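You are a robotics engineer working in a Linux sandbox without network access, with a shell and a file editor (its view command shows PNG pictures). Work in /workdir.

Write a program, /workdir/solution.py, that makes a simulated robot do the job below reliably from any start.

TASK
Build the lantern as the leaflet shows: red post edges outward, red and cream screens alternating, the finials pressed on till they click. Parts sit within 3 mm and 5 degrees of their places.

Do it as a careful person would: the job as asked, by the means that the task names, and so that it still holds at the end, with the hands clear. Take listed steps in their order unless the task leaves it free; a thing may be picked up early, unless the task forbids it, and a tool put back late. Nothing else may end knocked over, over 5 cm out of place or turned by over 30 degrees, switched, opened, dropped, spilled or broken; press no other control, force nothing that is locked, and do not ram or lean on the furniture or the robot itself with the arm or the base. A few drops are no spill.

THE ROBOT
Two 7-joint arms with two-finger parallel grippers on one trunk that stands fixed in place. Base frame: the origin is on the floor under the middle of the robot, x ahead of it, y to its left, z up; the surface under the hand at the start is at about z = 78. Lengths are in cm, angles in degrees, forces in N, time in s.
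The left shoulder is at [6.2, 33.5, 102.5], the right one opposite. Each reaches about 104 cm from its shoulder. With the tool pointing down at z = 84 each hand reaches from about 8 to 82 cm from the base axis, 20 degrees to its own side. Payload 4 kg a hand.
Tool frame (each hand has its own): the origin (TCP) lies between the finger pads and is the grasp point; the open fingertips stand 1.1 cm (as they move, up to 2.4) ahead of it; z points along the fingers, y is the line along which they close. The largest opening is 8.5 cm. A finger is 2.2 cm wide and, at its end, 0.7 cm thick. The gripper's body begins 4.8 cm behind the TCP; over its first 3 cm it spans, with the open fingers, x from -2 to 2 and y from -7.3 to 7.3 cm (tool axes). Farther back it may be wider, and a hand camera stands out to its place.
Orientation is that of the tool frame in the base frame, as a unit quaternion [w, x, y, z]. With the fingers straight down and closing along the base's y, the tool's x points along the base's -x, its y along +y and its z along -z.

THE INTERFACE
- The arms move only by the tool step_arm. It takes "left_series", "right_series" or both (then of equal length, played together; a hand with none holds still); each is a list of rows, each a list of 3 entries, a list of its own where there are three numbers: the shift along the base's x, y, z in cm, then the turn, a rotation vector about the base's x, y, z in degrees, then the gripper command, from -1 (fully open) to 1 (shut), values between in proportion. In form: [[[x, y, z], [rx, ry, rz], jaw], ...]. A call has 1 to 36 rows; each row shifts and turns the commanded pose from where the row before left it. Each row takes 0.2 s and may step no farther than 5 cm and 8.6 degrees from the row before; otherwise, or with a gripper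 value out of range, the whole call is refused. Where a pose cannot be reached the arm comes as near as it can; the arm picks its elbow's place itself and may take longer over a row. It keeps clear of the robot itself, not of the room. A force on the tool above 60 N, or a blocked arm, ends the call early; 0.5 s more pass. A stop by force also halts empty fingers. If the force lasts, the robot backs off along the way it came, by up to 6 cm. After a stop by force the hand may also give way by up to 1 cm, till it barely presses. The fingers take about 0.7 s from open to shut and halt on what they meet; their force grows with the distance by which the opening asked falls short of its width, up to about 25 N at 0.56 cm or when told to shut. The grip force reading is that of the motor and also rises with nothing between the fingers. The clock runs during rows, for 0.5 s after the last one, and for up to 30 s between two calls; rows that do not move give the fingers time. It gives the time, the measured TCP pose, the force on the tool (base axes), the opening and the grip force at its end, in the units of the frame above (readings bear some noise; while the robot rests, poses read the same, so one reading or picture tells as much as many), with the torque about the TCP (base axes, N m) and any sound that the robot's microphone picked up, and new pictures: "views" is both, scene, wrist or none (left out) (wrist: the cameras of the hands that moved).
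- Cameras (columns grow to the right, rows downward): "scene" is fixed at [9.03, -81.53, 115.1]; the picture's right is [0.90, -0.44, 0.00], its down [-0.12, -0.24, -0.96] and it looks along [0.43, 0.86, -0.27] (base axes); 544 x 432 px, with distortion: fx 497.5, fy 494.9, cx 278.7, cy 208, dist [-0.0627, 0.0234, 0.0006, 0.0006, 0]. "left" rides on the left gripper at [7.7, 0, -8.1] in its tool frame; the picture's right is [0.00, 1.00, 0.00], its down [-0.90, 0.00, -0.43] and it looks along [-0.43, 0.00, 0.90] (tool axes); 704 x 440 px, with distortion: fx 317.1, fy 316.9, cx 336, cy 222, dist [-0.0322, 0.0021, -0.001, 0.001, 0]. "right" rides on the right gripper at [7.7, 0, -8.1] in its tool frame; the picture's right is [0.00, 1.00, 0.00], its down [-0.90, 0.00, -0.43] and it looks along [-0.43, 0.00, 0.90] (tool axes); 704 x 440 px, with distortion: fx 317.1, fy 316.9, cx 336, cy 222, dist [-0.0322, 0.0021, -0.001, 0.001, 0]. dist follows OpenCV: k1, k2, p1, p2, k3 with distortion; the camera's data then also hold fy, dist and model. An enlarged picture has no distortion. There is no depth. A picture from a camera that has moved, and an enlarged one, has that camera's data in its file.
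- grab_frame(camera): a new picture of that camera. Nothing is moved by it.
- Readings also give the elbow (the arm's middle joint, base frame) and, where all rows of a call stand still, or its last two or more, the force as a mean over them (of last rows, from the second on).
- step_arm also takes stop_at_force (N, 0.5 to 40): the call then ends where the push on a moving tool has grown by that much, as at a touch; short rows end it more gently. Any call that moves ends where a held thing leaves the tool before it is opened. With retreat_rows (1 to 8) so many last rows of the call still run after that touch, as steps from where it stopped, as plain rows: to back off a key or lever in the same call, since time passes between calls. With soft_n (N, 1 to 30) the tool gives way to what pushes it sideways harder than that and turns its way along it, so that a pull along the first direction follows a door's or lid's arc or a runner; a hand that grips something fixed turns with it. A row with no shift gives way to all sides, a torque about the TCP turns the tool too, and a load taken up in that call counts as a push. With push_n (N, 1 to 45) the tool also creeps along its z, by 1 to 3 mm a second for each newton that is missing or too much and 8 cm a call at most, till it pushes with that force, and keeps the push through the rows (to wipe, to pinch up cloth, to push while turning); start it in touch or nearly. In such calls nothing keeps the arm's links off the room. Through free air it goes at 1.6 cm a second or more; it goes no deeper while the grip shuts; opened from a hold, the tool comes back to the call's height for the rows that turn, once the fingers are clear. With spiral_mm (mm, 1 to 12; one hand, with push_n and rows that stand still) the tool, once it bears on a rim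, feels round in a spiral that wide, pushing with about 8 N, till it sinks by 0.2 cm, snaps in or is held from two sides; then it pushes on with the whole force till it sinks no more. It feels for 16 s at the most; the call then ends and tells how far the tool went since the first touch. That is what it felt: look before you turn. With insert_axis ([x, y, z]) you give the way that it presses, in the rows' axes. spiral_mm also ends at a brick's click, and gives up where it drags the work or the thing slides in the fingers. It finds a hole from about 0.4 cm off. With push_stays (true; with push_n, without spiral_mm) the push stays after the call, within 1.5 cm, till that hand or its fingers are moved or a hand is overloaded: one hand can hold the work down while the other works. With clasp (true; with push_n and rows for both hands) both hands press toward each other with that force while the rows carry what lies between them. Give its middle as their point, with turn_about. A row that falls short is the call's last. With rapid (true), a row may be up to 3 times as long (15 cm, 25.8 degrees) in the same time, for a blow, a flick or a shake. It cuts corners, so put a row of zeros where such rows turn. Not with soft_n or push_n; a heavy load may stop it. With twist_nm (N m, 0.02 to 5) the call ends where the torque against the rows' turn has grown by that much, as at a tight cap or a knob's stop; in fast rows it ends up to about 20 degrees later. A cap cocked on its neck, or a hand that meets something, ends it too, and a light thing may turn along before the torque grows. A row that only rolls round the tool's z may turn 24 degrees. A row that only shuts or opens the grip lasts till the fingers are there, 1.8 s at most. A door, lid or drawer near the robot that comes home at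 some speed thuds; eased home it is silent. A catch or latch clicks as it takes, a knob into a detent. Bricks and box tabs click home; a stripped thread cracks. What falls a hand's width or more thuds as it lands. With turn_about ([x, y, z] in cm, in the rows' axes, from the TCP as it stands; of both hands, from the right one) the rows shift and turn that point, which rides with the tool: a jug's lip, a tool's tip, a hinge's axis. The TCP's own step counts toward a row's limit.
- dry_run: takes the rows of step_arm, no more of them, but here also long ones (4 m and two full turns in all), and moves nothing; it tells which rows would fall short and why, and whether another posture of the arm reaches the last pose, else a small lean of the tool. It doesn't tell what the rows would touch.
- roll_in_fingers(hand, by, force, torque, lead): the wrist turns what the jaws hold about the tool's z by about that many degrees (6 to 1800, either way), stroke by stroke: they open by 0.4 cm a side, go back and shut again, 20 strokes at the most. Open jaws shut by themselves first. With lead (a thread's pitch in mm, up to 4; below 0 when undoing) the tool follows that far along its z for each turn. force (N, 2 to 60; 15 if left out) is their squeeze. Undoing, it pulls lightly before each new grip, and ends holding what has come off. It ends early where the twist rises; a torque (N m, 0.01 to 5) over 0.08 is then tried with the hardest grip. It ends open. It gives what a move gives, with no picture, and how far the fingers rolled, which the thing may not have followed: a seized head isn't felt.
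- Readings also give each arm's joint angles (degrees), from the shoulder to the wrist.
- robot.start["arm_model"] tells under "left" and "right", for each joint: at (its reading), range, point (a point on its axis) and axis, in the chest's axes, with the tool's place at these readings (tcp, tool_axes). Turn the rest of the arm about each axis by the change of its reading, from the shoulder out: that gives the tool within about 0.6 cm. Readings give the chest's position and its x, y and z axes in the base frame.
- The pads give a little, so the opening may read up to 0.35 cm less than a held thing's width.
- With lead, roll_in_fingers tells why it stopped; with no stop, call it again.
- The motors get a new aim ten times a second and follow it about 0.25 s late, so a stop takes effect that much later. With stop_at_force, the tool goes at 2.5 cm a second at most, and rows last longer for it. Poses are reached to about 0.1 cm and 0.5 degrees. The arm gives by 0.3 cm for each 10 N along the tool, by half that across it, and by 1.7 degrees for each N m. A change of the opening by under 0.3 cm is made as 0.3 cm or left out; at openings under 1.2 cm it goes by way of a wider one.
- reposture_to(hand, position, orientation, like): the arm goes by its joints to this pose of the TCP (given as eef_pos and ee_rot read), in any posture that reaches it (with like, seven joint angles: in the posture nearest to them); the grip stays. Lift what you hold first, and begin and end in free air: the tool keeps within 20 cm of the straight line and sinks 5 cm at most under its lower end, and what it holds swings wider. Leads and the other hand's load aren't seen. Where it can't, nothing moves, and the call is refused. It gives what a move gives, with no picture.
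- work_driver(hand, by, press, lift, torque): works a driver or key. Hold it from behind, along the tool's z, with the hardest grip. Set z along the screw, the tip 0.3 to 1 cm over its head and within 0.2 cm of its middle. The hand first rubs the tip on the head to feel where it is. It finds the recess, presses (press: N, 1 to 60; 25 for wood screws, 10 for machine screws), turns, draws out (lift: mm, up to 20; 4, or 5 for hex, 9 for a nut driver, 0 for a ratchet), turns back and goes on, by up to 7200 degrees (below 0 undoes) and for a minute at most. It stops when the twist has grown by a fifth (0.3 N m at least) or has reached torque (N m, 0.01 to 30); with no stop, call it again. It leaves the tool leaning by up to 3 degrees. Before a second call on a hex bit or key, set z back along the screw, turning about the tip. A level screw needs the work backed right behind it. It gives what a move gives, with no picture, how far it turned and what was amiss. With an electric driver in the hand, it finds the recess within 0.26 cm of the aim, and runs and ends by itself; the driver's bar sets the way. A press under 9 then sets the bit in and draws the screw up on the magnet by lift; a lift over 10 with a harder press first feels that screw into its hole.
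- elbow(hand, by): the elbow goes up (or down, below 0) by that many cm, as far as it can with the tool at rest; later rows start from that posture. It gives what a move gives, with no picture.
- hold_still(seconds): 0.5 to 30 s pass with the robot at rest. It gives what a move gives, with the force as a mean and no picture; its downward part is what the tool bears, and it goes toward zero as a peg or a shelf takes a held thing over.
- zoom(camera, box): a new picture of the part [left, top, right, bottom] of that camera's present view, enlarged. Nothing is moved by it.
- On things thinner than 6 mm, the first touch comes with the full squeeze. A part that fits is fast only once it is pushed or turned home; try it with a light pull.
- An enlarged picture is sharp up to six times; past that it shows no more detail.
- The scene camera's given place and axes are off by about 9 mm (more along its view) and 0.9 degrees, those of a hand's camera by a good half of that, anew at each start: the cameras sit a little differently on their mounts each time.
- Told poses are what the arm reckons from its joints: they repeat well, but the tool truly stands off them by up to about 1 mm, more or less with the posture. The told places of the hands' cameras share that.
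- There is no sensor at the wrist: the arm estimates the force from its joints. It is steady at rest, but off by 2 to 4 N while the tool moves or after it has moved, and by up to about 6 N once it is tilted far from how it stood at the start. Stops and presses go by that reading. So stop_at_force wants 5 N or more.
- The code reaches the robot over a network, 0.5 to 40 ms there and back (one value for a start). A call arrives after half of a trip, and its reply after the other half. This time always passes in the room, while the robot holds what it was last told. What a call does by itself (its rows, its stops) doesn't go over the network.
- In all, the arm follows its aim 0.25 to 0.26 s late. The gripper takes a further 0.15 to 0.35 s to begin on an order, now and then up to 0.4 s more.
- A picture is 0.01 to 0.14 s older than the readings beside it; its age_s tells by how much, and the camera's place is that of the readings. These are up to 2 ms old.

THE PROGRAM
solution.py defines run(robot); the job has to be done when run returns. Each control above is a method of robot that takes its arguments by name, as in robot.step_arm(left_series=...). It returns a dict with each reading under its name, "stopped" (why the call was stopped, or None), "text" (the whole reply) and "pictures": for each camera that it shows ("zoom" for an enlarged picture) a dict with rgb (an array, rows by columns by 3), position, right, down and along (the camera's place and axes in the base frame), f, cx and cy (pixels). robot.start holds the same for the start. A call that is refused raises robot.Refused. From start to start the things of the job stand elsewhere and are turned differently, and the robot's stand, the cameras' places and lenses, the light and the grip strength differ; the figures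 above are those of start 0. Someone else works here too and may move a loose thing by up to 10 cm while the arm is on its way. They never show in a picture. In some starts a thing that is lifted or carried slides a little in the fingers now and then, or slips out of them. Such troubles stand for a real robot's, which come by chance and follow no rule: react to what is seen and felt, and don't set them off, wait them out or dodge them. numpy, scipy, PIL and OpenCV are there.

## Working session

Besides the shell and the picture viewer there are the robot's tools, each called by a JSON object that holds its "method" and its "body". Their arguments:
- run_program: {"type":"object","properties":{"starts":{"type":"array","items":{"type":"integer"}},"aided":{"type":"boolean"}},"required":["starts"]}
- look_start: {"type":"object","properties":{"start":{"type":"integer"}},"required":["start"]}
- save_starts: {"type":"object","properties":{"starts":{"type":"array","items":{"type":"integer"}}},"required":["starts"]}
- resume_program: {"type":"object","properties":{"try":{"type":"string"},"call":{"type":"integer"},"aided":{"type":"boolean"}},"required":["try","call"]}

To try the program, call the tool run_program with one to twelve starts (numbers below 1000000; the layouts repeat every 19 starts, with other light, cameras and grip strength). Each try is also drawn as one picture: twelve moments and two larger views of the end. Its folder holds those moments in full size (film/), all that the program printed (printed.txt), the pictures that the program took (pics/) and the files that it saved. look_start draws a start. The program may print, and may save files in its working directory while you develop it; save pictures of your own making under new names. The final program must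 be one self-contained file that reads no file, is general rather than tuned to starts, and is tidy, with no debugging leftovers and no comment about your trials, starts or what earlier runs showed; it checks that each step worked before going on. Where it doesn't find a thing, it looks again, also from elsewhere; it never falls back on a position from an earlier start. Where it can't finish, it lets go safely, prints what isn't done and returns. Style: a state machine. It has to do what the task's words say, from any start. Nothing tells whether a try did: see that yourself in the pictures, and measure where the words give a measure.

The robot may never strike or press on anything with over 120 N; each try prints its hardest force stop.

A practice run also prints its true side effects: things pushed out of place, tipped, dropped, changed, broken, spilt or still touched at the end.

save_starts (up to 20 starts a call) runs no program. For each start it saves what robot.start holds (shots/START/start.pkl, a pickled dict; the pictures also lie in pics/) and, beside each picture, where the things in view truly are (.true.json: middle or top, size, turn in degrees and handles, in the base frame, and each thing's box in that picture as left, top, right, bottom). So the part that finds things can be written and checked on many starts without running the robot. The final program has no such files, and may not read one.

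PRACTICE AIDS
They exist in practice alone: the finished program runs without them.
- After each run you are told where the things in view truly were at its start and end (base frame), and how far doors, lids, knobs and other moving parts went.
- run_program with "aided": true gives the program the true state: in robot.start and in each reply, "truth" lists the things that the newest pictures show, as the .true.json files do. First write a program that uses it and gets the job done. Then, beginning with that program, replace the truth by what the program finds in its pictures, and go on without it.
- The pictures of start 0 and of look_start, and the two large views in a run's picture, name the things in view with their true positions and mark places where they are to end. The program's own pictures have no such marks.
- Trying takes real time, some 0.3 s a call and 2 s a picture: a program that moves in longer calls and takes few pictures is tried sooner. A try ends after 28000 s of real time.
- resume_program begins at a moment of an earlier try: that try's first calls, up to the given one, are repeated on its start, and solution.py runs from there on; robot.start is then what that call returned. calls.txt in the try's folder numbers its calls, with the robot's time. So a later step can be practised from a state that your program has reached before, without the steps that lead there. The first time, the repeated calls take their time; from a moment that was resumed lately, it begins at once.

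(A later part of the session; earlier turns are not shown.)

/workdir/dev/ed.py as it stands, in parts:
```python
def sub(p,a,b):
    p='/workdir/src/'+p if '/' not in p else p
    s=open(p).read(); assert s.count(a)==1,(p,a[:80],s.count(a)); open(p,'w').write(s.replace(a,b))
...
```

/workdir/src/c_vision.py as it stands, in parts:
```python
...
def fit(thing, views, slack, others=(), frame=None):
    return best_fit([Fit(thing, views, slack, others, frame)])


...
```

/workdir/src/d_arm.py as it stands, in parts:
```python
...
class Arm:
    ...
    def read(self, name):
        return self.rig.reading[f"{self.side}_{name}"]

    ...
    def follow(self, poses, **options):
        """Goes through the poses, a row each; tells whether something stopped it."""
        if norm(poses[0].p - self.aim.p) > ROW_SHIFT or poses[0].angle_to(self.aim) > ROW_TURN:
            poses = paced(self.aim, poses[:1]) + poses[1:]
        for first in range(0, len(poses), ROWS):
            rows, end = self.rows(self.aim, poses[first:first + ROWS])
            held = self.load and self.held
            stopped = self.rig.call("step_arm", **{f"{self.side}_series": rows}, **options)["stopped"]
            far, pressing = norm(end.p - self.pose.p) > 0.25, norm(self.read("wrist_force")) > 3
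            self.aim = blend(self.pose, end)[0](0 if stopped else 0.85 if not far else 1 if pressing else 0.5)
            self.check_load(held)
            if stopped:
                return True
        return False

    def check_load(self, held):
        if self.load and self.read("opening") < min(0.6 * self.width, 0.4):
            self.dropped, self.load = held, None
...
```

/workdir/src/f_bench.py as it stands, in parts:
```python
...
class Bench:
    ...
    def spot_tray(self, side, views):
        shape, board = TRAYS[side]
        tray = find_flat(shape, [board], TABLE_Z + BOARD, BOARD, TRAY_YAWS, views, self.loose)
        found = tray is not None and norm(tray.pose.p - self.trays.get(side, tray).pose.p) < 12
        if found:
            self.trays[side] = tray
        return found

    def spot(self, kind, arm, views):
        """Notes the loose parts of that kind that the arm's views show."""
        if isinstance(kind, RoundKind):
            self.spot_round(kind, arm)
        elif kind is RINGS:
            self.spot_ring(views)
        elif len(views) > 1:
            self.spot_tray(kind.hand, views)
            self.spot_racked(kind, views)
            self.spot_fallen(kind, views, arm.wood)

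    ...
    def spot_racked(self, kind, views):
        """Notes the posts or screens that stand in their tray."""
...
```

```bash
cd /workdir; for s in 2 18 12 5 7; do echo "--- $s"; n=$(grep -n "INJECT drop" runs/025_start$s/log.txt | tail -1 | cut -d: -f1); tail -n +$((n+3)) runs/025_start$s/log.txt | grep -E "== (TAKE|HAND|RELAY)|SETBACK|confirm|spot_fallen|stopped|heard|see_load| o [67]\.|fit_loose.* 1[01][0-9]\.[0-9]*\] az" | cut -c1-210 | head -15; done
```

```text
--- 2
!! SETBACK the part slipped out of the fingers
      spot_fallen [] []
      spot_fallen [] [('red', 'SCREEN [39.69 -3.18 80.9 ] az-60 ln90.0 ERR[-0.16 -0.1   0.  ] tyaw-150.0 ttilt90')]
== TAKE #80 t134 real197 red screen@-90 SCREEN [39.69 -3.18 80.9 ] az-60 ln90.0 ERR[-0.16 -0.1   0.  ] tyaw-150.0 ttilt90 tool [41.34 -6.04 82.41] fingers [-0.  0. -1.] cost 1.6 direct False
      confirm [] SCREEN [39.8  -3.18 80.9 ] az-60 ln90.0 ERR[-0.06 -0.1   0.  ] tyaw-150.0 ttilt90 moved [0.11 0.   0.  ]
  #87 t151 step r 1  [41.42, -6.03, 82.44] F [0.8, 0.1, 0.6] o 6.96 
  #88 t153 step r 6 {'stop_at_force': 25} [41.43, -6.07, 85.5] F [0.2, -1.7, -0.8] o 6.96 
== HANDOVER #88 t153 real214 red screen@-90 
  #92 t162 step r 29  [36.03, -13.93, 97.91] F [-0.6, -1.5, 0.6] o 1.44 ['heard: thud', 'stopped in row 28 (right hand): the held thing left the tool; the commanded pose is now the measured one']
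!! SETBACK the right hand was stopped on its way
== HANDOVER #92 t162 real224 red screen@-90 
!! SETBACK the screen does not show in the fingers
== HANDOVER #97 t166 real232 red screen@-90 
!! SETBACK the screen does not show in the fingers
== HANDOVER #100 t166 real235 red screen@-90 
--- 18
!! SETBACK the part slipped out of the fingers
      spot_fallen [] [('red', 'SCREEN [23.98 -7.5  78.16] az15 ln72.3 ERR[-0.2   0.18 -0.15] tyaw-76.0 ttilt108')]
== TAKE #68 t107 real176 red screen@150 SCREEN [23.98 -7.5  78.16] az15 ln72.3 ERR[-0.2   0.18 -0.15] tyaw-76.0 ttilt108 tool [27.22 -6.57 80.29] fingers [-0.03 -0.05 -1.  ] cost 1.6 direct False
      confirm [] SCREEN [23.79 -7.6  78.19] az14 ln72.1 ERR[-0.36 -0.05 -0.1 ] tyaw-76.0 ttilt108 moved [-0.19 -0.1   0.03]
  #76 t130 step r 1  [27.01, -6.85, 80.34] F [0.0, 0.7, -0.7] o 6.96 
  #77 t132 step r 6 {'stop_at_force': 25} [27.0, -6.85, 83.39] F [1.0, 1.4, -0.3] o 6.96 
== HANDOVER #77 t132 real197 red screen@150 
  #81 t142 step r 36  [35.85, -13.92, 97.87] F [0.3, 1.6, 1.2] o 6.96 
  #82 t143 step r 2  [36.01, -13.99, 97.99] F [1.0, 2.6, 1.4] o 6.96 
      see_load [0.87] ('SCREEN [ 33.4    2.66 100.23] az137 ln0.3 ERR[-0.18 -0.18 -0.37] tyaw48.0 ttilt180', 'fall 0.00', 'slid', array([-0.09, -0.01, -0.04]), array([-0.01, -0.  ,  0.15]))
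--- 12
!! SETBACK the part slipped out of the fingers
      spot_fallen [] []
      spot_fallen [] [('red', 'SCREEN [64.39 -0.65 78.2 ] az129 ln90.0 ERR[-0.1  -0.15  0.  ] tyaw39.0 ttilt90')]
== TAKE #80 t149 real234 red screen@-90 SCREEN [ 56.32 -19.99  78.84] az0 ln0.1 ERR[-0.07 -0.09  0.04] tyaw-90.0 ttilt0 tool [ 56.34 -19.99  88.04] fingers [-0. -0. -1.] cost 0.0 direct True
      confirm [] SCREEN [ 56.34 -20.07  78.84] az-0 ln0.1 ERR[-0.05 -0.17  0.04] tyaw-90.0 ttilt0 moved [ 0.01 -0.07 -0.  ]
      see_load [0.9] ('SCREEN [ 45.36  -8.03 100.21] az-60 ln0.2 ERR[-0.04 -0.11  0.01] tyaw-150.0 ttilt0', 'fall 0.00', 'slid', array([-0.01,  0.01,  0.04]), array([ 0.  ,  0.01, -0.3 ]))
--- 5
!! SETBACK the part slipped out of the fingers
      spot_fallen [] []
      spot_fallen [] []
      spot_fallen [] []
      spot_fallen [] []
      spot_fallen [] []
      spot_fallen [] []
      spot_fallen [] []
      spot_fallen [] []
      spot_fallen [] []
      spot_fallen [] []
      spot_fallen [] []
      spot_fallen [] []
== TAKE #187 t320 real399 red screen@30 SCREEN [ 56.13 -21.56  78.83] az5 ln0.2 ERR[ 0.05 -0.15  0.03] tyaw-85.0 ttilt0 tool [ 56.17 -21.55  88.03] fingers [-0. -0. -1.] cost 0.0 direct True
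      confirm [] SCREEN [ 56.18 -21.57  78.82] az5 ln0.1 ERR[ 0.07 -0.17  0.02] tyaw-85.0 ttilt0 moved [ 0.05 -0.01 -0.01]
--- 7
!! SETBACK the part slipped out of the fingers
      spot_fallen [] []
      spot_fallen [] []
      spot_fallen [] []
      spot_fallen [] []
      spot_fallen [] []
      spot_fallen [] []
      spot_fallen [] []
      spot_fallen [] []
      spot_fallen [] []
      spot_fallen [] []
      spot_fallen [] []
      spot_fallen [] []
== TAKE #184 t328 real428 red screen@30 SCREEN [ 56.91 -24.16  78.82] az-4 ln0.3 ERR[0.14 0.04 0.02] tyaw-95.0 ttilt3 tool [ 56.96 -24.16  88.03] fingers [-0. -0. -1.] cost 0.0 direct True
      confirm [] SCREEN [ 56.98 -24.19  78.82] az-4 ln0.5 ERR[0.23 0.01 0.02] tyaw-95.0 ttilt3 moved [ 0.06 -0.03 -0.  ]
```

```bash
cd /workdir; grep -h "left the tool" runs/01[6-9]*/log.txt runs/02*/log.txt | cut -c1-140 | head -30; for s in 41 42; do echo "--- $s"; grep -E "MISS|SETBACK" runs/023_start$s/log.txt | cut -c1-140; done
```

```text
  #474 t738 step l 36  [40.05, 15.38, 90.29] F [0.3, 2.1, -1.3] o 0.0 ['heard: thud', 'stopped in row 31 (left hand): the held thing left th
  #520 t807 step l 24  [39.74, 15.88, 100.02] F [2.6, 2.0, -2.6] o 0.0 ['heard: thud', 'stopped in row 6 (left hand): the held thing left th
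  #477 t590 step l 33  [53.39, 16.72, 101.22] F [-2.8, -1.9, 1.2] o 0.0 ['stopped in row 24 (left hand): the held thing left the tool; the c
  #59 t102 step l 3  [29.1, 5.56, 91.11] F [-0.1, 0.4, -1.1] o 0.0 ['stopped in row 3 (left hand): the held thing left the tool; the command
  #282 t430 step r 8 {'stop_at_force': 8.0} [48.49, -2.44, 109.46] F [-1.6, 0.5, 1.0] o 0.0 ['stopped in row 8 (right hand): the held thing 
  #474 t708 step r 9  [56.54, -7.01, 112.58] F [1.0, 0.9, 0.4] o 0.0 ['stopped in row 7 (right hand): the held thing left the tool; the comm
  #498 t782 step l 16  [42.38, 29.81, 87.33] F [-2.4, 1.1, 0.3] o 0.0 ['stopped in row 7 (left hand): the held thing left the tool; the comm
  #481 t759 step l 12  [36.79, 26.97, 84.51] F [1.9, -2.1, 0.2] o 0.0 ['stopped in row 9 (left hand): the held thing left the tool; the comm
  #395 t646 step l 28  [45.98, 19.69, 95.2] F [-0.9, 0.8, 0.0] o 0.0 ['stopped in row 4 (left hand): the held thing left the tool; the comma
  #485 t777 step l 16  [29.89, 24.85, 98.39] F [-1.2, 3.5, -2.2] o 0.0 ['stopped in row 5 (left hand): the held thing left the tool; the com
  #554 t884 step l 6 {'stop_at_force': 25} [40.95, 17.68, 82.2] F [-0.1, 0.2, -1.2] o 0.0 ['stopped in row 4 (left hand): the held thing lef
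  #159 t257 step l 19  [42.85, 4.15, 100.24] F [-2.1, -1.0, 0.7] o 0.0 ['heard: thud', 'stopped in row 12 (left hand): the held thing left t
  #357 t575 step r 6 {'stop_at_force': 25} [46.54, -28.63, 84.36] F [-0.1, 0.5, 0.5] o 0.0 ['stopped in row 5 (right hand): the held thing l
  #426 t672 step l 25  [47.95, 35.13, 84.81] F [0.7, 2.0, 0.3] o 0.0 ['stopped in row 1 (left hand): the held thing left the tool; the comma
  #477 t738 step l 25  [33.58, 15.65, 84.94] F [-0.6, -0.1, -1.8] o 0.0 ['stopped in row 1 (left hand): the held thing left the tool; the co
  #92 t162 step r 29  [36.03, -13.93, 97.91] F [-0.6, -1.5, 0.6] o 1.44 ['heard: thud', 'stopped in row 28 (right hand): the held thing left
--- 41
      withdraw [] MISS 1 sunk 0.00 falls {np.float64(0.03): np.float64(0.0)}
      withdraw [] MISS 1 sunk 0.00 falls {np.float64(0.03): np.float64(0.0)}
      withdraw [] MISS 2 sunk 0.03 falls {np.float64(0.04): np.float64(0.0)}
      withdraw [] MISS 3 sunk 0.04 falls {np.float64(0.04): np.float64(0.0)}
      withdraw [] MISS 4 sunk 0.04 falls {np.float64(0.05): np.float64(0.0)}
      withdraw [] MISS 5 sunk 0.05 falls {np.float64(0.05): np.float64(0.0)}
!! SETBACK the part slipped out of the fingers
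!! SETBACK the fingers did not get the finial
!! SETBACK the finial is not where it was
!! SETBACK the finial is not where it was
!! SETBACK the finial is not where it was
!! SETBACK the finial is not where it was
!! SETBACK the fingers did not get the finial
!! SETBACK the finial is not where it was
!! SETBACK the finial is not where it was
!! SETBACK the fingers did not get the finial
--- 42
      withdraw [] MISS 1 sunk 0.00 falls {np.float64(-0.02): np.float64(0.0)}
      withdraw [] MISS 2 sunk -0.02 falls {np.float64(-0.17): np.float64(0.02)}
      withdraw [] MISS 1 sunk 0.00 falls {np.float64(-0.01): np.float64(0.0)}
!! SETBACK the finial is not where it was
!! SETBACK the left arm can't change its posture
!! SETBACK the part slipped out of the fingers
```

```bash
cd /workdir; n=$(grep -n "MISS 2" runs/023_start41/log.txt | head -1 | cut -d: -f1); sed -n "$((n-30)),$((n+75))p" runs/023_start41/log.txt | grep -E "== INSERT|see_load|refit|lower|MISS|stopped" | sed 's/array//g' | cut -c1-200; n=$(grep -n "slipped" runs/023_start41/log.txt | head -1 | cut -d: -f1); sed -n "$((n-12)),\$p" runs/023_start41/log.txt | grep -E "== TAKE|SETBACK|identify|confirm|left the" | cut -c1-180 | head -40
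```

```text
      see_load [0.88] ('SCREEN [ 46.23   4.08 100.23] az-65 ln0.3 ERR[-0.16 -0.05  0.03] tyaw-154.0 ttilt0', 'fall 0.00', 'slid', ([-0.08, -0.06, -0.01]), ([0.16, 0.  , 0.56]))
      refit_base [0.61, 0.61] (True, 'BASE [50.42 -1.55 80.7 ] az26 ln0.0 ERR[ 0.02 -0.05  0.05] tyaw-95.0 ttilt0')
== INSERT #322 t508 real853 cream screen@90 
      lower [] h 14.83 foot [-0.01  0.02]
  #325 t520 step r 25 {'stop_at_force': 6.0} [47.51, 4.67, 101.93] F [-0.4, -0.4, 1.0] o 0.4 ["stopped in row 23 (right hand): the force on the tool changed by as much as was asked; the commanded pose
      lower [] h 12.03 foot [-0.03  0.03]
      withdraw [] MISS 1 sunk 0.00 falls {np.float64(0.03): np.float64(0.0)}
      see_load [0.72] ('SCREEN [ 46.38   4.06 100.14] az-64 ln0.5 ERR[-0.13  0.01  0.04] tyaw-154.0 ttilt1', 'fall 0.03', 'slid', ([-0.04, -0.06,  0.02]), ([0.09, 0.  , 0.67]))
      refit_base [0.63] (True, 'BASE [50.42 -1.55 80.7 ] az26 ln0.0 ERR[ 0.02 -0.05  0.05] tyaw-95.0 ttilt0')
== INSERT #331 t524 real880 cream screen@90 
      lower [] h 14.79 foot [-0.01 -0.05]
  #334 t534 step r 25 {'stop_at_force': 6.0} [47.46, 4.64, 101.94] F [0.1, -1.6, 0.8] o 0.4 ["stopped in row 23 (right hand): the force on the tool changed by as much as was asked; the commanded pose 
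      lower [] h 12.01 foot [ 0.02 -0.05]
      withdraw [] MISS 2 sunk 0.03 falls {np.float64(0.04): np.float64(0.0)}
      see_load [0.91] ('SCREEN [ 46.28   4.19 100.13] az-64 ln0.2 ERR[-0.1  -0.01 -0.07] tyaw-153.0 ttilt0', 'fall 0.04', 'slid', ([-0.01, -0.05,  0.03]), ([ 0.03, -0.  ,  0.67]))
      refit_base [0.61, 0.63] (True, 'BASE [50.44 -1.56 80.7 ] az26 ln0.0 ERR[ 0.04 -0.06  0.05] tyaw-95.0 ttilt0')
== INSERT #340 t539 real909 cream screen@90 
      lower [] h 14.79 foot [-0.01  0.06]
  #343 t550 step r 25 {'stop_at_force': 6.0} [47.52, 4.8, 101.94] F [-0.1, -1.3, 0.7] o 0.4 ["stopped in row 23 (right hand): the force on the tool changed by as much as was asked; the commanded pose 
      lower [] h 12.00 foot [0.06 0.16]
      withdraw [] MISS 3 sunk 0.04 falls {np.float64(0.04): np.float64(0.0)}
      see_load [0.87] ('SCREEN [ 46.25   4.12 100.21] az-64 ln0.2 ERR[-0.14 -0.01  0.01] tyaw-154.0 ttilt0', 'fall 0.04', 'slid', ([-0.07, -0.06,  0.03]), ([0.25, 0.  , 0.49]))
      refit_base [0.63] (True, 'BASE [50.41 -1.54 80.7 ] az26 ln0.0 ERR[ 0.01 -0.04  0.05] tyaw-95.0 ttilt0')
== INSERT #349 t555 real936 cream screen@90 
      lower [] h 14.78 foot [-0.09 -0.11]
  #352 t565 step r 25 {'stop_at_force': 6.0} [47.4, 4.52, 101.95] F [0.6, -0.4, 0.6] o 0.4 ["stopped in row 23 (right hand): the force on the tool changed by as much as was asked; the commanded pose n
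      lower [] h 12.01 foot [-0.12 -0.13]
      withdraw [] MISS 4 sunk 0.04 falls {np.float64(0.05): np.float64(0.0)}
      see_load [0.8] ('SCREEN [ 46.36   4.16 100.15] az-64 ln0.4 ERR[-0.18 -0.02 -0.05] tyaw-154.0 ttilt0', 'fall 0.05', 'slid', ([-0.13, -0.08,  0.04]), ([0.18, 0.01, 0.66]))
      refit_base [0.63] (True, 'BASE [50.42 -1.53 80.7 ] az26 ln0.0 ERR[ 0.02 -0.03  0.05] tyaw-95.0 ttilt0')
== INSERT #358 t569 real961 cream screen@90 
      lower [] h 14.74 foot [ 0.12 -0.  ]
  #361 t580 step r 25 {'stop_at_force': 6.0} [47.66, 4.77, 101.95] F [-0.2, -0.9, 0.5] o 0.4 ["stopped in row 23 (right hand): the force on the tool changed by as much as was asked; the commanded pose
      lower [] h 12.00 foot [0.15 0.04]
      withdraw [] MISS 5 sunk 0.05 falls {np.float64(0.05): np.float64(0.0)}
      see_load [0.88] ('SCREEN [ 46.37   4.16 100.22] az-64 ln0.3 ERR[-0.1  -0.06  0.02] tyaw-153.0 ttilt0', 'fall 0.05', 'slid', ([-0.04, -0.06,  0.04]), ([0.26, 0.01, 0.47]))
      refit_base [0.62, 0.61] (True, 'BASE [50.43 -1.55 80.7 ] az26 ln0.0 ERR[ 0.03 -0.05  0.05] tyaw-95.0 ttilt0')
== INSERT #367 t584 real994 cream screen@90 
      lower [] h 14.74 foot [-0.11  0.11]
      lower [] h 11.12 foot [-0.06  0.11]
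      lower [] h -0.03 foot [-0.03  0.07]
      refit_base [0.61, 0.63] (True, 'BASE [50.42 -1.58 80.7 ] az26 ln0.0 ERR[ 0.02 -0.08  0.05] tyaw-95.0 ttilt0')
== TAKE #475 t764 real1298 finial@180 FINIAL [29.43 24.76 78.  ] az-0 ln0.1 ERR[-20.37  34.26 -15.86] tyaw-168.0 ttilt0 tool [30.04 24.76 80.96] fingers [-0.42  0.   -0.91] cost 1.
      confirm [0.84] FINIAL [29.3  24.89 78.03] az-0 ln0.2 ERR[-20.5   34.39 -15.84] tyaw-168.0 ttilt0 moved [-0.13  0.13  0.03]
  #485 t777 step l 16  [29.89, 24.85, 98.39] F [-1.2, 3.5, -2.2] o 0.0 ['stopped in row 5 (left hand): the held thing left the tool; the commanded pose is now the measured one']
!! SETBACK the part slipped out of the fingers
      identify [0.11, 0.16, 0.14, 0.1] None
      identify [0.15, 0.15, 0.19, 0.23] None
      identify [0.6, 0.97, 0.85, 0.45, 0.52, 0.35] FINIAL [31.94 12.27 78.9 ] az-67 ln89.9 ERR[-17.39  20.63 -16.19] tyaw-168.0 ttilt0
      identify [0.18, 0.25, 0.23, 0.25] None
      identify [0.54, 0.36, 0.53, 0.59, 0.49, 0.43] None
      identify [0.08, 0.08, 0.07, 0.07] None
      identify [0.2, 0.25, 0.25, 0.19] None
      identify [0.11, 0.19, 0.18, 0.21] None
      identify [0.06, 0.06, 0.06, 0.07] None
      identify [0.18, 0.16, 0.13, 0.12] None
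      identify [0.18, 0.15, 0.26, 0.23] None
      identify [0.06, 0.09, 0.15, 0.09] None
      identify [0.21, 0.3, 0.3, 0.22] None
      identify [0.14, 0.17, 0.33, 0.11] None
      identify [0.04, 0.2, 0.2, 0.13] None
      identify [0.1, 0.14, 0.19, 0.14] None
      identify [0.14, 0.17, 0.12, 0.15] None
      identify [0.15, 0.21, 0.28, 0.22] None
      identify [0.19, 0.2, 0.24, 0.11] None
      identify [0.16, 0.24, 0.18, 0.1] None
      identify [0.06, 0.07, 0.07, 0.06] None
      identify [0.19, 0.22, 0.15, 0.15] None
      identify [0.28, 0.31, 0.38, 0.33] None
      identify [0.27, 0.22, 0.21, 0.27] None
      identify [0.2, 0.33, 0.27, 0.31] None
      identify [0.15, 0.07, 0.1, 0.13] None
      identify [0.26, 0.32, 0.23, 0.18] None
      identify [0.16, 0.09, 0.19, 0.06] None
      identify [0.14, 0.21, 0.16, 0.16] None
      identify [0.35, 0.28, 0.35, 0.32] None
      identify [0.14, 0.26, 0.46, 0.53, 0.61, 0.53] None
      identify [0.41, 0.44, 0.39, 0.44] None
      identify [0.1, 0.13, 0.14, 0.29] None
      identify [0.11, 0.19, 0.15, 0.19] None
      identify [0.15, 0.42, 0.52, 0.51, 0.23] None
      identify [0.18, 0.25, 0.25, 0.16] None
```

```bash
cd /workdir; cat > /tmp/e1.py <<'EOF'
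exec(open('/workdir/dev/ed.py').read())
sub('d_arm.py','''            self.check_load(held)
            if stopped:
                return True
        return False

    def check_load(self, held):
        if self.load and self.read("opening") < min(0.6 * self.width, 0.4):''','''            self.check_load(held, "left the tool" in str(stopped))
            if stopped:
                return True
        return False

    def check_load(self, held, gone=False):
        if self.load and (gone or self.read("opening") < min(0.6 * self.width, 0.4)):''')
sub('f_bench.py','''            self.spot_tray(kind.hand, views)
            self.spot_racked(kind, views)
            self.spot_fallen''','''            moved = fit(self.trays[kind.hand], views, (0.15, 0.15, 0.05, 0.1, 0.1, 0.4), self.loose)[1] < 0.6
            if moved and self.spot_tray(kind.hand, views):
                self.loose = [part for part in self.loose if part.shape is not kind.shape]
            self.spot_racked(kind, views)
            self.spot_fallen''')
EOF
python3 /tmp/e1.py; cat src/a_geometry.py; awk 'length>120 {print FILENAME": "FNR": "length}' src/[a-y]_*.py
```

```text
"""Builds the six-sided lantern in the leaflet's order.

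Candle, posts, red screens, cream screens, top ring, finials.  Things are found by fitting
their outlines to the pictures of the hand cameras, whose mounts are measured first.  Every
part is looked at before it is taken, in the fingers before it is set in, and again after.
Lengths are in cm, angles in degrees, forces in N.
"""
import contextlib
import copy
import enum
import functools
import itertools
import math

import cv2
import numpy as np
from scipy import ndimage
from scipy.spatial.transform import Rotation

# ------------------------------------------------------------------------------ geometry

UP = np.array([0.0, 0.0, 1.0])
TOOL_DOWN = np.diag([-1.0, 1.0, -1.0])


def vec(*values):
    return np.array(values, float)


def norm(v):
    return np.linalg.norm(v, axis=-1)


def unit(v):
    return v / np.maximum(norm(v), 1e-12)[..., None]


def wrap(angle, period=360.0):
    return (angle + period / 2) % period - period / 2


def heading(angle):
    return vec(math.cos(math.radians(angle)), math.sin(math.radians(angle)), 0)


def azimuth(v):
    return math.degrees(math.atan2(v[1], v[0]))


def angle_between(a, b):
    return math.degrees(math.acos(np.clip(unit(a) @ unit(b), -1, 1)))


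def turn(rotvec):
    """The matrix of a rotation vector."""
    return cv2.Rodrigues(np.radians(np.asarray(rotvec, float)))[0]


def rotvec_of(matrix):
    return np.degrees(Rotation.from_matrix(matrix).as_rotvec())


def swing(a, b):
    """The shortest rotation that takes direction a to direction b."""
    return turn(unit(np.cross(a, b)) * angle_between(a, b))


def tool_axes(yaw, tilt=0.0):
    """Fingers down, closing across the heading yaw, then tipped toward that heading."""
    return turn([0, 0, yaw]) @ turn([0, -tilt, 0]) @ TOOL_DOWN


class Pose:
    """A frame: its origin p and its axes, the columns of R."""

    def __init__(self, p=(0, 0, 0), R=None):
        self.p = np.array(p, float)
        self.R = np.eye(3) if R is None else R

    @staticmethod
    def flat(p, yaw=0.0):
        return Pose(p, turn([0, 0, yaw]))

    @staticmethod
    def lying(p, direction):
        """A frame whose z lies level along the heading and whose x points up."""
        z = heading(direction)
        return Pose(p, np.column_stack([UP, np.cross(z, UP), z]))

    def __matmul__(self, other):
        if isinstance(other, Pose):
            return Pose(self.p + self.R @ other.p, self.R @ other.R)
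        return np.asarray(other, float) @ self.R.T + self.p

    def inv(self):
        return Pose(-self.p @ self.R, self.R.T)

    def shifted(self, shift):
        return Pose(self.p + shift, self.R)

    def raised(self, height):
        return self.shifted(height * UP)

    def backed(self, distance):
        return self.shifted(-distance * self.axis)

    def spun(self, yaw):
        """Turned about its own z."""
        return Pose(self.p, self.R @ turn([0, 0, yaw]))

    def turned(self, rotation, about):
        return Pose(about + rotation @ (self.p - about), rotation @ self.R)

    def nudged(self, step, frame):
        """Moved by three shifts and three turns in the given frame."""
        return frame @ Pose(step[:3], turn(step[3:])) @ frame.inv() @ self

    def angle_to(self, other):
        return float(norm(rotvec_of(self.R.T @ other.R)))

    @property
    def yaw(self):
        return azimuth(self.R[:, 0])

    @property
    def axis(self):
        return self.R[:, 2]

    @property
    def lean(self):
        return angle_between(self.axis, UP)


def polygon(radius, sides=6, phase=0.0):
    return np.array([radius * heading(phase + 360 * k / sides)[:2] for k in range(sides)])


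CIRCLE = polygon(1.0, 48)


def rectangle(x0, x1, y0, y1):
    return np.array([[x0, y0], [x1, y0], [x1, y1], [x0, y1]], float)


def placed(corners, yaw, shift=(0, 0)):
    """A flat outline, shifted and then turned about the origin."""
    return (corners + shift) @ turn([0, 0, yaw])[:2, :2].T


class Prism:
    """A convex outline (anticlockwise) between two heights, kept as its bounding planes."""

    def __init__(self, corners, low, high):
        along = unit(np.roll(corners, -1, 0) - corners)
        sides = np.column_stack([along[:, 1], -along[:, 0], 0 * along[:, 0]])
        self.normals = np.vstack([sides, UP, -UP])
        self.offsets = np.r_[(sides[:, :2] * corners).sum(1), high, -low]
        self.plan, self.low, self.high = corners, low, high
        self.corners = np.array([[x, y, z] for z in (low, high) for x, y in corners])

    def distance(self, points):
        """Never more than the true distance; below zero inside."""
        beyond = points @ self.normals.T - self.offsets
        side, level = beyond[..., :-2].max(-1), beyond[..., -2:].max(-1)
        return np.where((side > 0) & (level > 0), np.hypot(side, level), np.maximum(side, level))

    def hides(self, points, eye, grow):
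        """Which sight lines from the points to the eye pass through it."""
        start = points @ self.normals.T - self.offsets - grow
        rate = (self.normals @ eye - self.offsets - grow) - start
        crossing = -start / np.where(np.abs(rate) < 1e-9, 1e-9, rate)
        enter = np.where(rate < 0, crossing, 0).max(1)
        leave = np.where(rate >= 0, crossing, 1).min(1)
        return np.maximum(enter, 0) < np.minimum(leave, 1)


class Shape:
    """What a thing shows (edges and turned surfaces about z) and what it fills (prisms)."""

    def __init__(self):
        self.edges, self.profiles, self.prisms = [], [], []

    def loop(self, corners, z):
        points = np.column_stack([corners, np.full(len(corners), float(z))])
        self.edges += list(zip(points, np.roll(points, -1, 0)))
        return self

    def uprights(self, corners, low, high):
        self.edges += [(vec(x, y, low), vec(x, y, high)) for x, y in corners]
        return self

    def solid(self, corners, low, high):
        self.prisms.append(Prism(corners, low, high))
        return self

    def block(self, corners, low, high):
        self.loop(corners, low).loop(corners, high).uprights(corners, low, high)
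        return self.solid(corners, low, high)

    def turned(self, profile, centre=(0, 0)):
        """An upright round surface, given as (height, radius) pairs from below."""
        self.profiles.append((np.array(profile, float), vec(*centre, 0)))
        return self

    def add(self, other, pose, shown=True):
        """Joins an upright shape to it, or only what that fills."""
        if shown:
            self.edges += [(pose @ a, pose @ b) for a, b in other.edges]
            self.profiles += [(profile, pose @ centre) for profile, centre in other.profiles]
        for prism in other.prisms:
            self.solid(placed(prism.plan, pose.yaw) + pose.p[:2], prism.low + pose.p[2], prism.high + pose.p[2])
        return self

    def corners(self):
        return np.vstack([prism.corners for prism in self.prisms])

    def balls(self):
        """Points along the edges of its prisms, as balls without a radius."""
        points = []
        for prism in self.prisms:
            low, high = np.split(prism.corners, 2)
            for a, b in zip([*low, *high, *low], [*np.roll(low, 1, 0), *np.roll(high, 1, 0), *high]):
                points.append(np.linspace(a, b, 2 + int(norm(b - a) / 1.5)))
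        points = np.unique(np.vstack(points).round(2), axis=0)
        return np.column_stack([points, np.zeros(len(points))])

    def outline(self, eye, step):
        """Points on its edges and contours as seen from the eye, with their directions."""
        points, tangents = [], []
        if self.edges:
            starts, ends = np.swapaxes(self.edges, 0, 1)
            counts = np.clip(np.rint(norm(ends - starts) / step), 1, 24).astype(int)
            owner = np.repeat(np.arange(len(counts)), counts)
            shares = (np.arange(len(owner)) - (np.cumsum(counts) - counts)[owner] + 0.5) / counts[owner]
            points.append(starts[owner] + shares[:, None] * (ends - starts)[owner])
            tangents.append(unit(ends - starts)[owner])
        for profile, centre in self.profiles:
            contour = turned_contour(profile, eye - centre, step)
            points.append(contour[0] + centre)
            tangents.append(contour[1])
        return np.vstack(points), np.vstack(tangents)


def cones(profile):
    """For each stretch of a surface about z, the points of the two circles that bound it."""
    rings = [np.column_stack([radius * CIRCLE, np.full(len(CIRCLE), z)]) for z, radius in profile]
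    return [np.vstack(pair) for pair in zip(rings, rings[1:])]


def turned_contour(profile, eye, step):
    """The silhouette of a surface about z: the rim of the union of its cones, as seen."""
    forward = unit(vec(0, 0, profile[:, 0].mean()) - eye)
    right = unit(np.cross(forward, vec(0.31, 0.53, 0.79)))
    screen = np.column_stack([right, np.cross(forward, right)])
    points, tangents, outside, hulls = [], [], [], []

    def flatten(world):
        return (world - eye) @ screen / ((world - eye) @ forward)[:, None] * norm(eye)

    for cone in cones(profile):
        rim = cone[cv2.convexHull(np.float32(100 * flatten(cone)), returnPoints=False)[:, 0]]
        sides, hull = np.roll(rim, -1, 0) - rim, flatten(rim)
        outward = unit(np.roll(hull, -1, 0) - hull)[:, ::-1] * [1, -1]
        ends = np.cumsum(norm(sides))
        marks = np.arange(step / 2, ends[-1], step)
        index = np.searchsorted(ends, marks)
        tangents.append(unit(sides)[index])
        points.append((rim + sides)[index] - tangents[-1] * (ends[index] - marks)[:, None])
        outside.append(flatten(points[-1]) + 0.02 * outward[index])
        hulls.append((outward, (outward * hull).sum(1)))
    outside = np.vstack(outside)
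    seen = np.all([(outside @ outward.T - offsets).max(1) > 0 for outward, offsets in hulls], axis=0)
    return np.vstack(points)[seen], np.vstack(tangents)[seen]


class Thing:
    """A shape at a pose."""

    def __init__(self, shape, pose, colour=None):
        self.shape, self.pose, self.colour = shape, pose, colour

    def at(self, pose):
        return Thing(self.shape, pose, self.colour)

    def distance(self, points):
        local = self.pose.inv() @ points
        return np.min([prism.distance(local) for prism in self.shape.prisms], axis=0)

    def hides(self, points, eye, grow):
        frame = self.pose.inv()
        local, eye = frame @ points, frame @ eye
        return np.any([prism.hides(local, eye, grow) for prism in self.shape.prisms], axis=0)

    @property
    def corners(self):
        return self.pose @ self.shape.corners

    @property
    def middle(self):
        corners = self.shape.corners
        return self.pose @ ((corners.min(0) + corners.max(0)) / 2)

    @property
    def balls(self):
        return np.column_stack([self.pose @ self.shape.balls[:, :3], self.shape.balls[:, 3]])

    @property
    def lying(self):
        return self.pose.lean > 45


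src/c_vision.py: 242: 122
src/c_vision.py: 462: 122
src/d_arm.py: 379: 127
src/e_parts.py: 222: 122
src/e_parts.py: 226: 125
src/e_parts.py: 255: 126
src/e_parts.py: 285: 122
src/f_bench.py: 76: 122
src/f_bench.py: 285: 126
src/f_bench.py: 300: 128
src/g_plan.py: 41: 122
src/h_job.py: 220: 125
src/h_job.py: 246: 122
src/h_job.py: 384: 121
src/h_job.py: 389: 121
```

```bash
cd /workdir && ls && wc -l src/*.py && awk 'length>120 {print FILENAME": "FNR": "length}' src/[a-h]*.py
```

```text
dev
pics
runs
shots
solution.py
src
start0
truth_all.txt
   313 src/a_geometry.py
   191 src/b_shapes.py
   482 src/c_vision.py
   412 src/d_arm.py
   381 src/e_parts.py
   315 src/f_bench.py
   128 src/g_plan.py
   541 src/h_job.py
   141 src/z_debug.py
  2904 total
src/c_vision.py: 242: 122
src/c_vision.py: 462: 122
src/d_arm.py: 379: 127
src/e_parts.py: 222: 122
src/e_parts.py: 226: 125
src/e_parts.py: 255: 126
src/e_parts.py: 285: 122
src/f_bench.py: 76: 122
src/f_bench.py: 285: 126
src/f_bench.py: 300: 128
src/g_plan.py: 41: 122
src/h_job.py: 220: 125
src/h_job.py: 246: 122
src/h_job.py: 384: 121
src/h_job.py: 389: 121
```

```bash
cd /workdir && cat dev/build.py && sed -n 1,40p src/a_geometry.py
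```

```text
"""build.py [final] | [stop=EXPR] [resume=RUN:CALL]"""
import sys,glob,pickle,base64
src=''.join(open(f).read() for f in sorted(glob.glob('/workdir/src/[a-y]_*.py')))
if 'final' not in sys.argv:
    src+=open('/workdir/src/z_debug.py').read()
    for a in sys.argv[1:]:
        if a.startswith('stop='): src+='_D.stop=lambda j,st: %s\n'%a[5:]
        if a.startswith('set='): src+=a[4:]+'\n'
        if a.startswith('add='): src+=open(a[4:]).read()
        if a.startswith('resume='):
            d,n=a[7:].split(':'); f=open('/workdir/runs/%s/rec.pkl'%d,'rb'); reading=pickle.load(f); best=None
            while True:
                try: r=pickle.load(f)
                except EOFError: break
                if r[0]=='state':
                    if r[1]<=int(n) and (best is None or r[1]>best[0]): best=(r[1],reading,r[2])
                elif isinstance(r[2],dict) and 'clock' in r[2]: reading=r[2]
            print('resume at call',best[0]); src+='_D.resume=%r\n'%base64.b64encode(pickle.dumps(best))
compile(src,'solution.py','exec'); open('/workdir/solution.py','w').write(src); print(src.count('\n'),'lines')
"""Builds the six-sided lantern in the leaflet's order.

Candle, posts, red screens, cream screens, top ring, finials.  Things are found by fitting
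their outlines to the pictures of the hand cameras, whose mounts are measured first.  Every
part is looked at before it is taken, in the fingers before it is set in, and again after.
Lengths are in cm, angles in degrees, forces in N.
"""
import contextlib
import copy
import enum
import functools
import itertools
import math

import cv2
import numpy as np
from scipy import ndimage
from scipy.spatial.transform import Rotation

# ------------------------------------------------------------------------------ geometry

UP = np.array([0.0, 0.0, 1.0])
TOOL_DOWN = np.diag([-1.0, 1.0, -1.0])


def vec(*values):
    return np.array(values, float)


def norm(v):
    return np.linalg.norm(v, axis=-1)


def unit(v):
    return v / np.maximum(norm(v), 1e-12)[..., None]


def wrap(angle, period=360.0):
    return (angle + period / 2) % period - period / 2
```

```bash
cd /workdir && for x in c_vision:242 c_vision:462 d_arm:379 e_parts:222 e_parts:226 e_parts:255 e_parts:285 f_bench:76 f_bench:285 f_bench:300 g_plan:41 h_job:220 h_job:246 h_job:384 h_job:389; do f=src/${x%%:*}.py; n=${x##*:}; echo "== $x"; sed -n "$((n-1)),$((n+1))p" $f; done
```

```text
== c_vision:242
            strength = (trace.peaks * trace.contrast ** 2 / (9 + trace.contrast ** 2))[some]
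            ridge = np.exp(ndimage.grey_dilation(np.log(strength + 1e-4), structure=bell[None], mode="constant", cval=-9))
            columns = np.clip(np.rint(jacobian[some] @ steps.T).astype(int) + trace.half, 0, 2 * trace.half)
== c_vision:462
    for level in np.geomspace(35, 220, 14):
        for contour in cv2.findContours(np.uint8(view.smooth[..., 0] > level), cv2.RETR_LIST, cv2.CHAIN_APPROX_SIMPLE)[0]:
            area, hull = cv2.contourArea(contour), cv2.convexHull(contour)
== d_arm:379
        level = unit(np.cross(UP, closing))
        pads = Pose(self.pose @ [0, 0, fingertip(self.width) - 1], np.column_stack([level, closing, np.cross(level, closing)]))
        held, others = taken.at(self.pose @ taken.pose), [*others, Thing(fingers_shape(self.width), self.pose)]
== e_parts:222
        if part.pose.lean < UPRIGHT:
            return [Fit(part.at(part.pose.spun(yaw)), views, (0.15, 0.15, 0.03, 0.3, 0.3, 2), others) for yaw in (0, 180)]
        slack = [*scale * vec(0.15, 0.15, 0.35, 1.2, 1.2), 10]
== e_parts:226
                  for flip in (0, 180) for roll in range(0, 360, 30)]
        return [Fit(part.at(frame @ self.centre.inv()), views, slack, others, frame) for frame in frames if frame.lean < 155]

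== e_parts:255
        light, _, yellow = tint(cv2.morphologyEx(plan.rgb, cv2.MORPH_CLOSE, disc(1 / plan.cell)), wood)
        return ramp(light - tint(plan.rgb, wood)[0], 0.12, 0.4) * ramp(yellow, 0, 0.15) * ramp(light, -1.3, -0.9) * plan.valid

== e_parts:285
        grasps = [grasp for sag in (self.sag, self.sag - 1.2)
                  for grasp in both_ways(vec(0, 0, SCREEN_HEIGHT - sag), -Z, X, 0.39, 1.3, 2 * (self.sag - sag), sag=sag)]
        sides = ((X, 0.9, SCREEN_WIDTH, 0), (X, 0.12, SCREEN_WIDTH, 1), (Y, -0.7, 0.39, 0))
== f_bench:76
            heights += [thing.pose.p[2] + prism.high for prism in thing.shape.prisms
                        if np.ptp(prism.plan, axis=0).min() > 3 and prism.distance(np.r_[local[:2], prism.low + 0.1]) < 0]
        return max(heights)
== f_bench:285
        if self.base:
            fits = [Fit(each, [view], (0.4, 0.4, 0.04, 0.05, 0.05, 1.8), others) for each in sweep(self.frame(), view, trays)]
            found, score = best_fit(fits) if fits else (None, 0)
== f_bench:300
        post, away = pose.raised(-POST_BODY - RING_THICK), unit((pose.p - views[-1].eye) * [1, 1, 0])
        guess = best_fit([Fit(Thing(PIN_IN_HOLE, post.shifted(step * away)), views[-1:], (0.1, 0.1, 0.01, 0, 0, 0), others[:-1])
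                          for step in (0, -0.2, 0.2, -0.4, 0.4)], 5)[0]
== g_plan:41
    closing = np.vstack([hand_balls(grasp.gap), hand_balls(grasp.width)])
    tight = min(clearance(closing, [pick], obstacles)[0], clearance(hand_balls(grasp.gap), way, [*obstacles, part]).min())
    roomy = clearance(hand_balls(grasp.gap), [pose.raised(0.5) for pose in way], obstacles).min()
== h_job:220
                return State.CHOOSE
        self.seat = min((seat for seat in bench.steps[-1] if not seat.pressed), key=lambda seat: seat.failures, default=None)
        return State.PRESS if self.seat else State.INSPECT
== h_job:246
        fallen = [part for part in parts if part.lying and isinstance(seat.kind, TallKind)]
        for group, side in itertools.product((fallen, parts), sorted(self.arms, key=lambda side: side != seat.kind.hand)):
            arm = self.arms[side]
== h_job:384
        poses, costs = placings(arm, seat.kind, seated, arm.load.pose, self.grasp.gap, obstacles)
        costs += [arm.pose.angle_to(pose) / 400 + sum(pose.angle_to(bad) < 35 for bad in seat.awkward) for pose in poses]
        self.goal = poses[costs.argmin()]
== h_job:389
            pin = seated @ patch([0, 0], 0.35, seat.kind.entry)
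            beside = [hover.shifted(distance * heading(yaw)) for distance in (0, 1, 2.5, 4) for yaw in range(0, 360, 45)]
            hover = max(beside, key=lambda pose: arm.sees(pose, pin, []))
```

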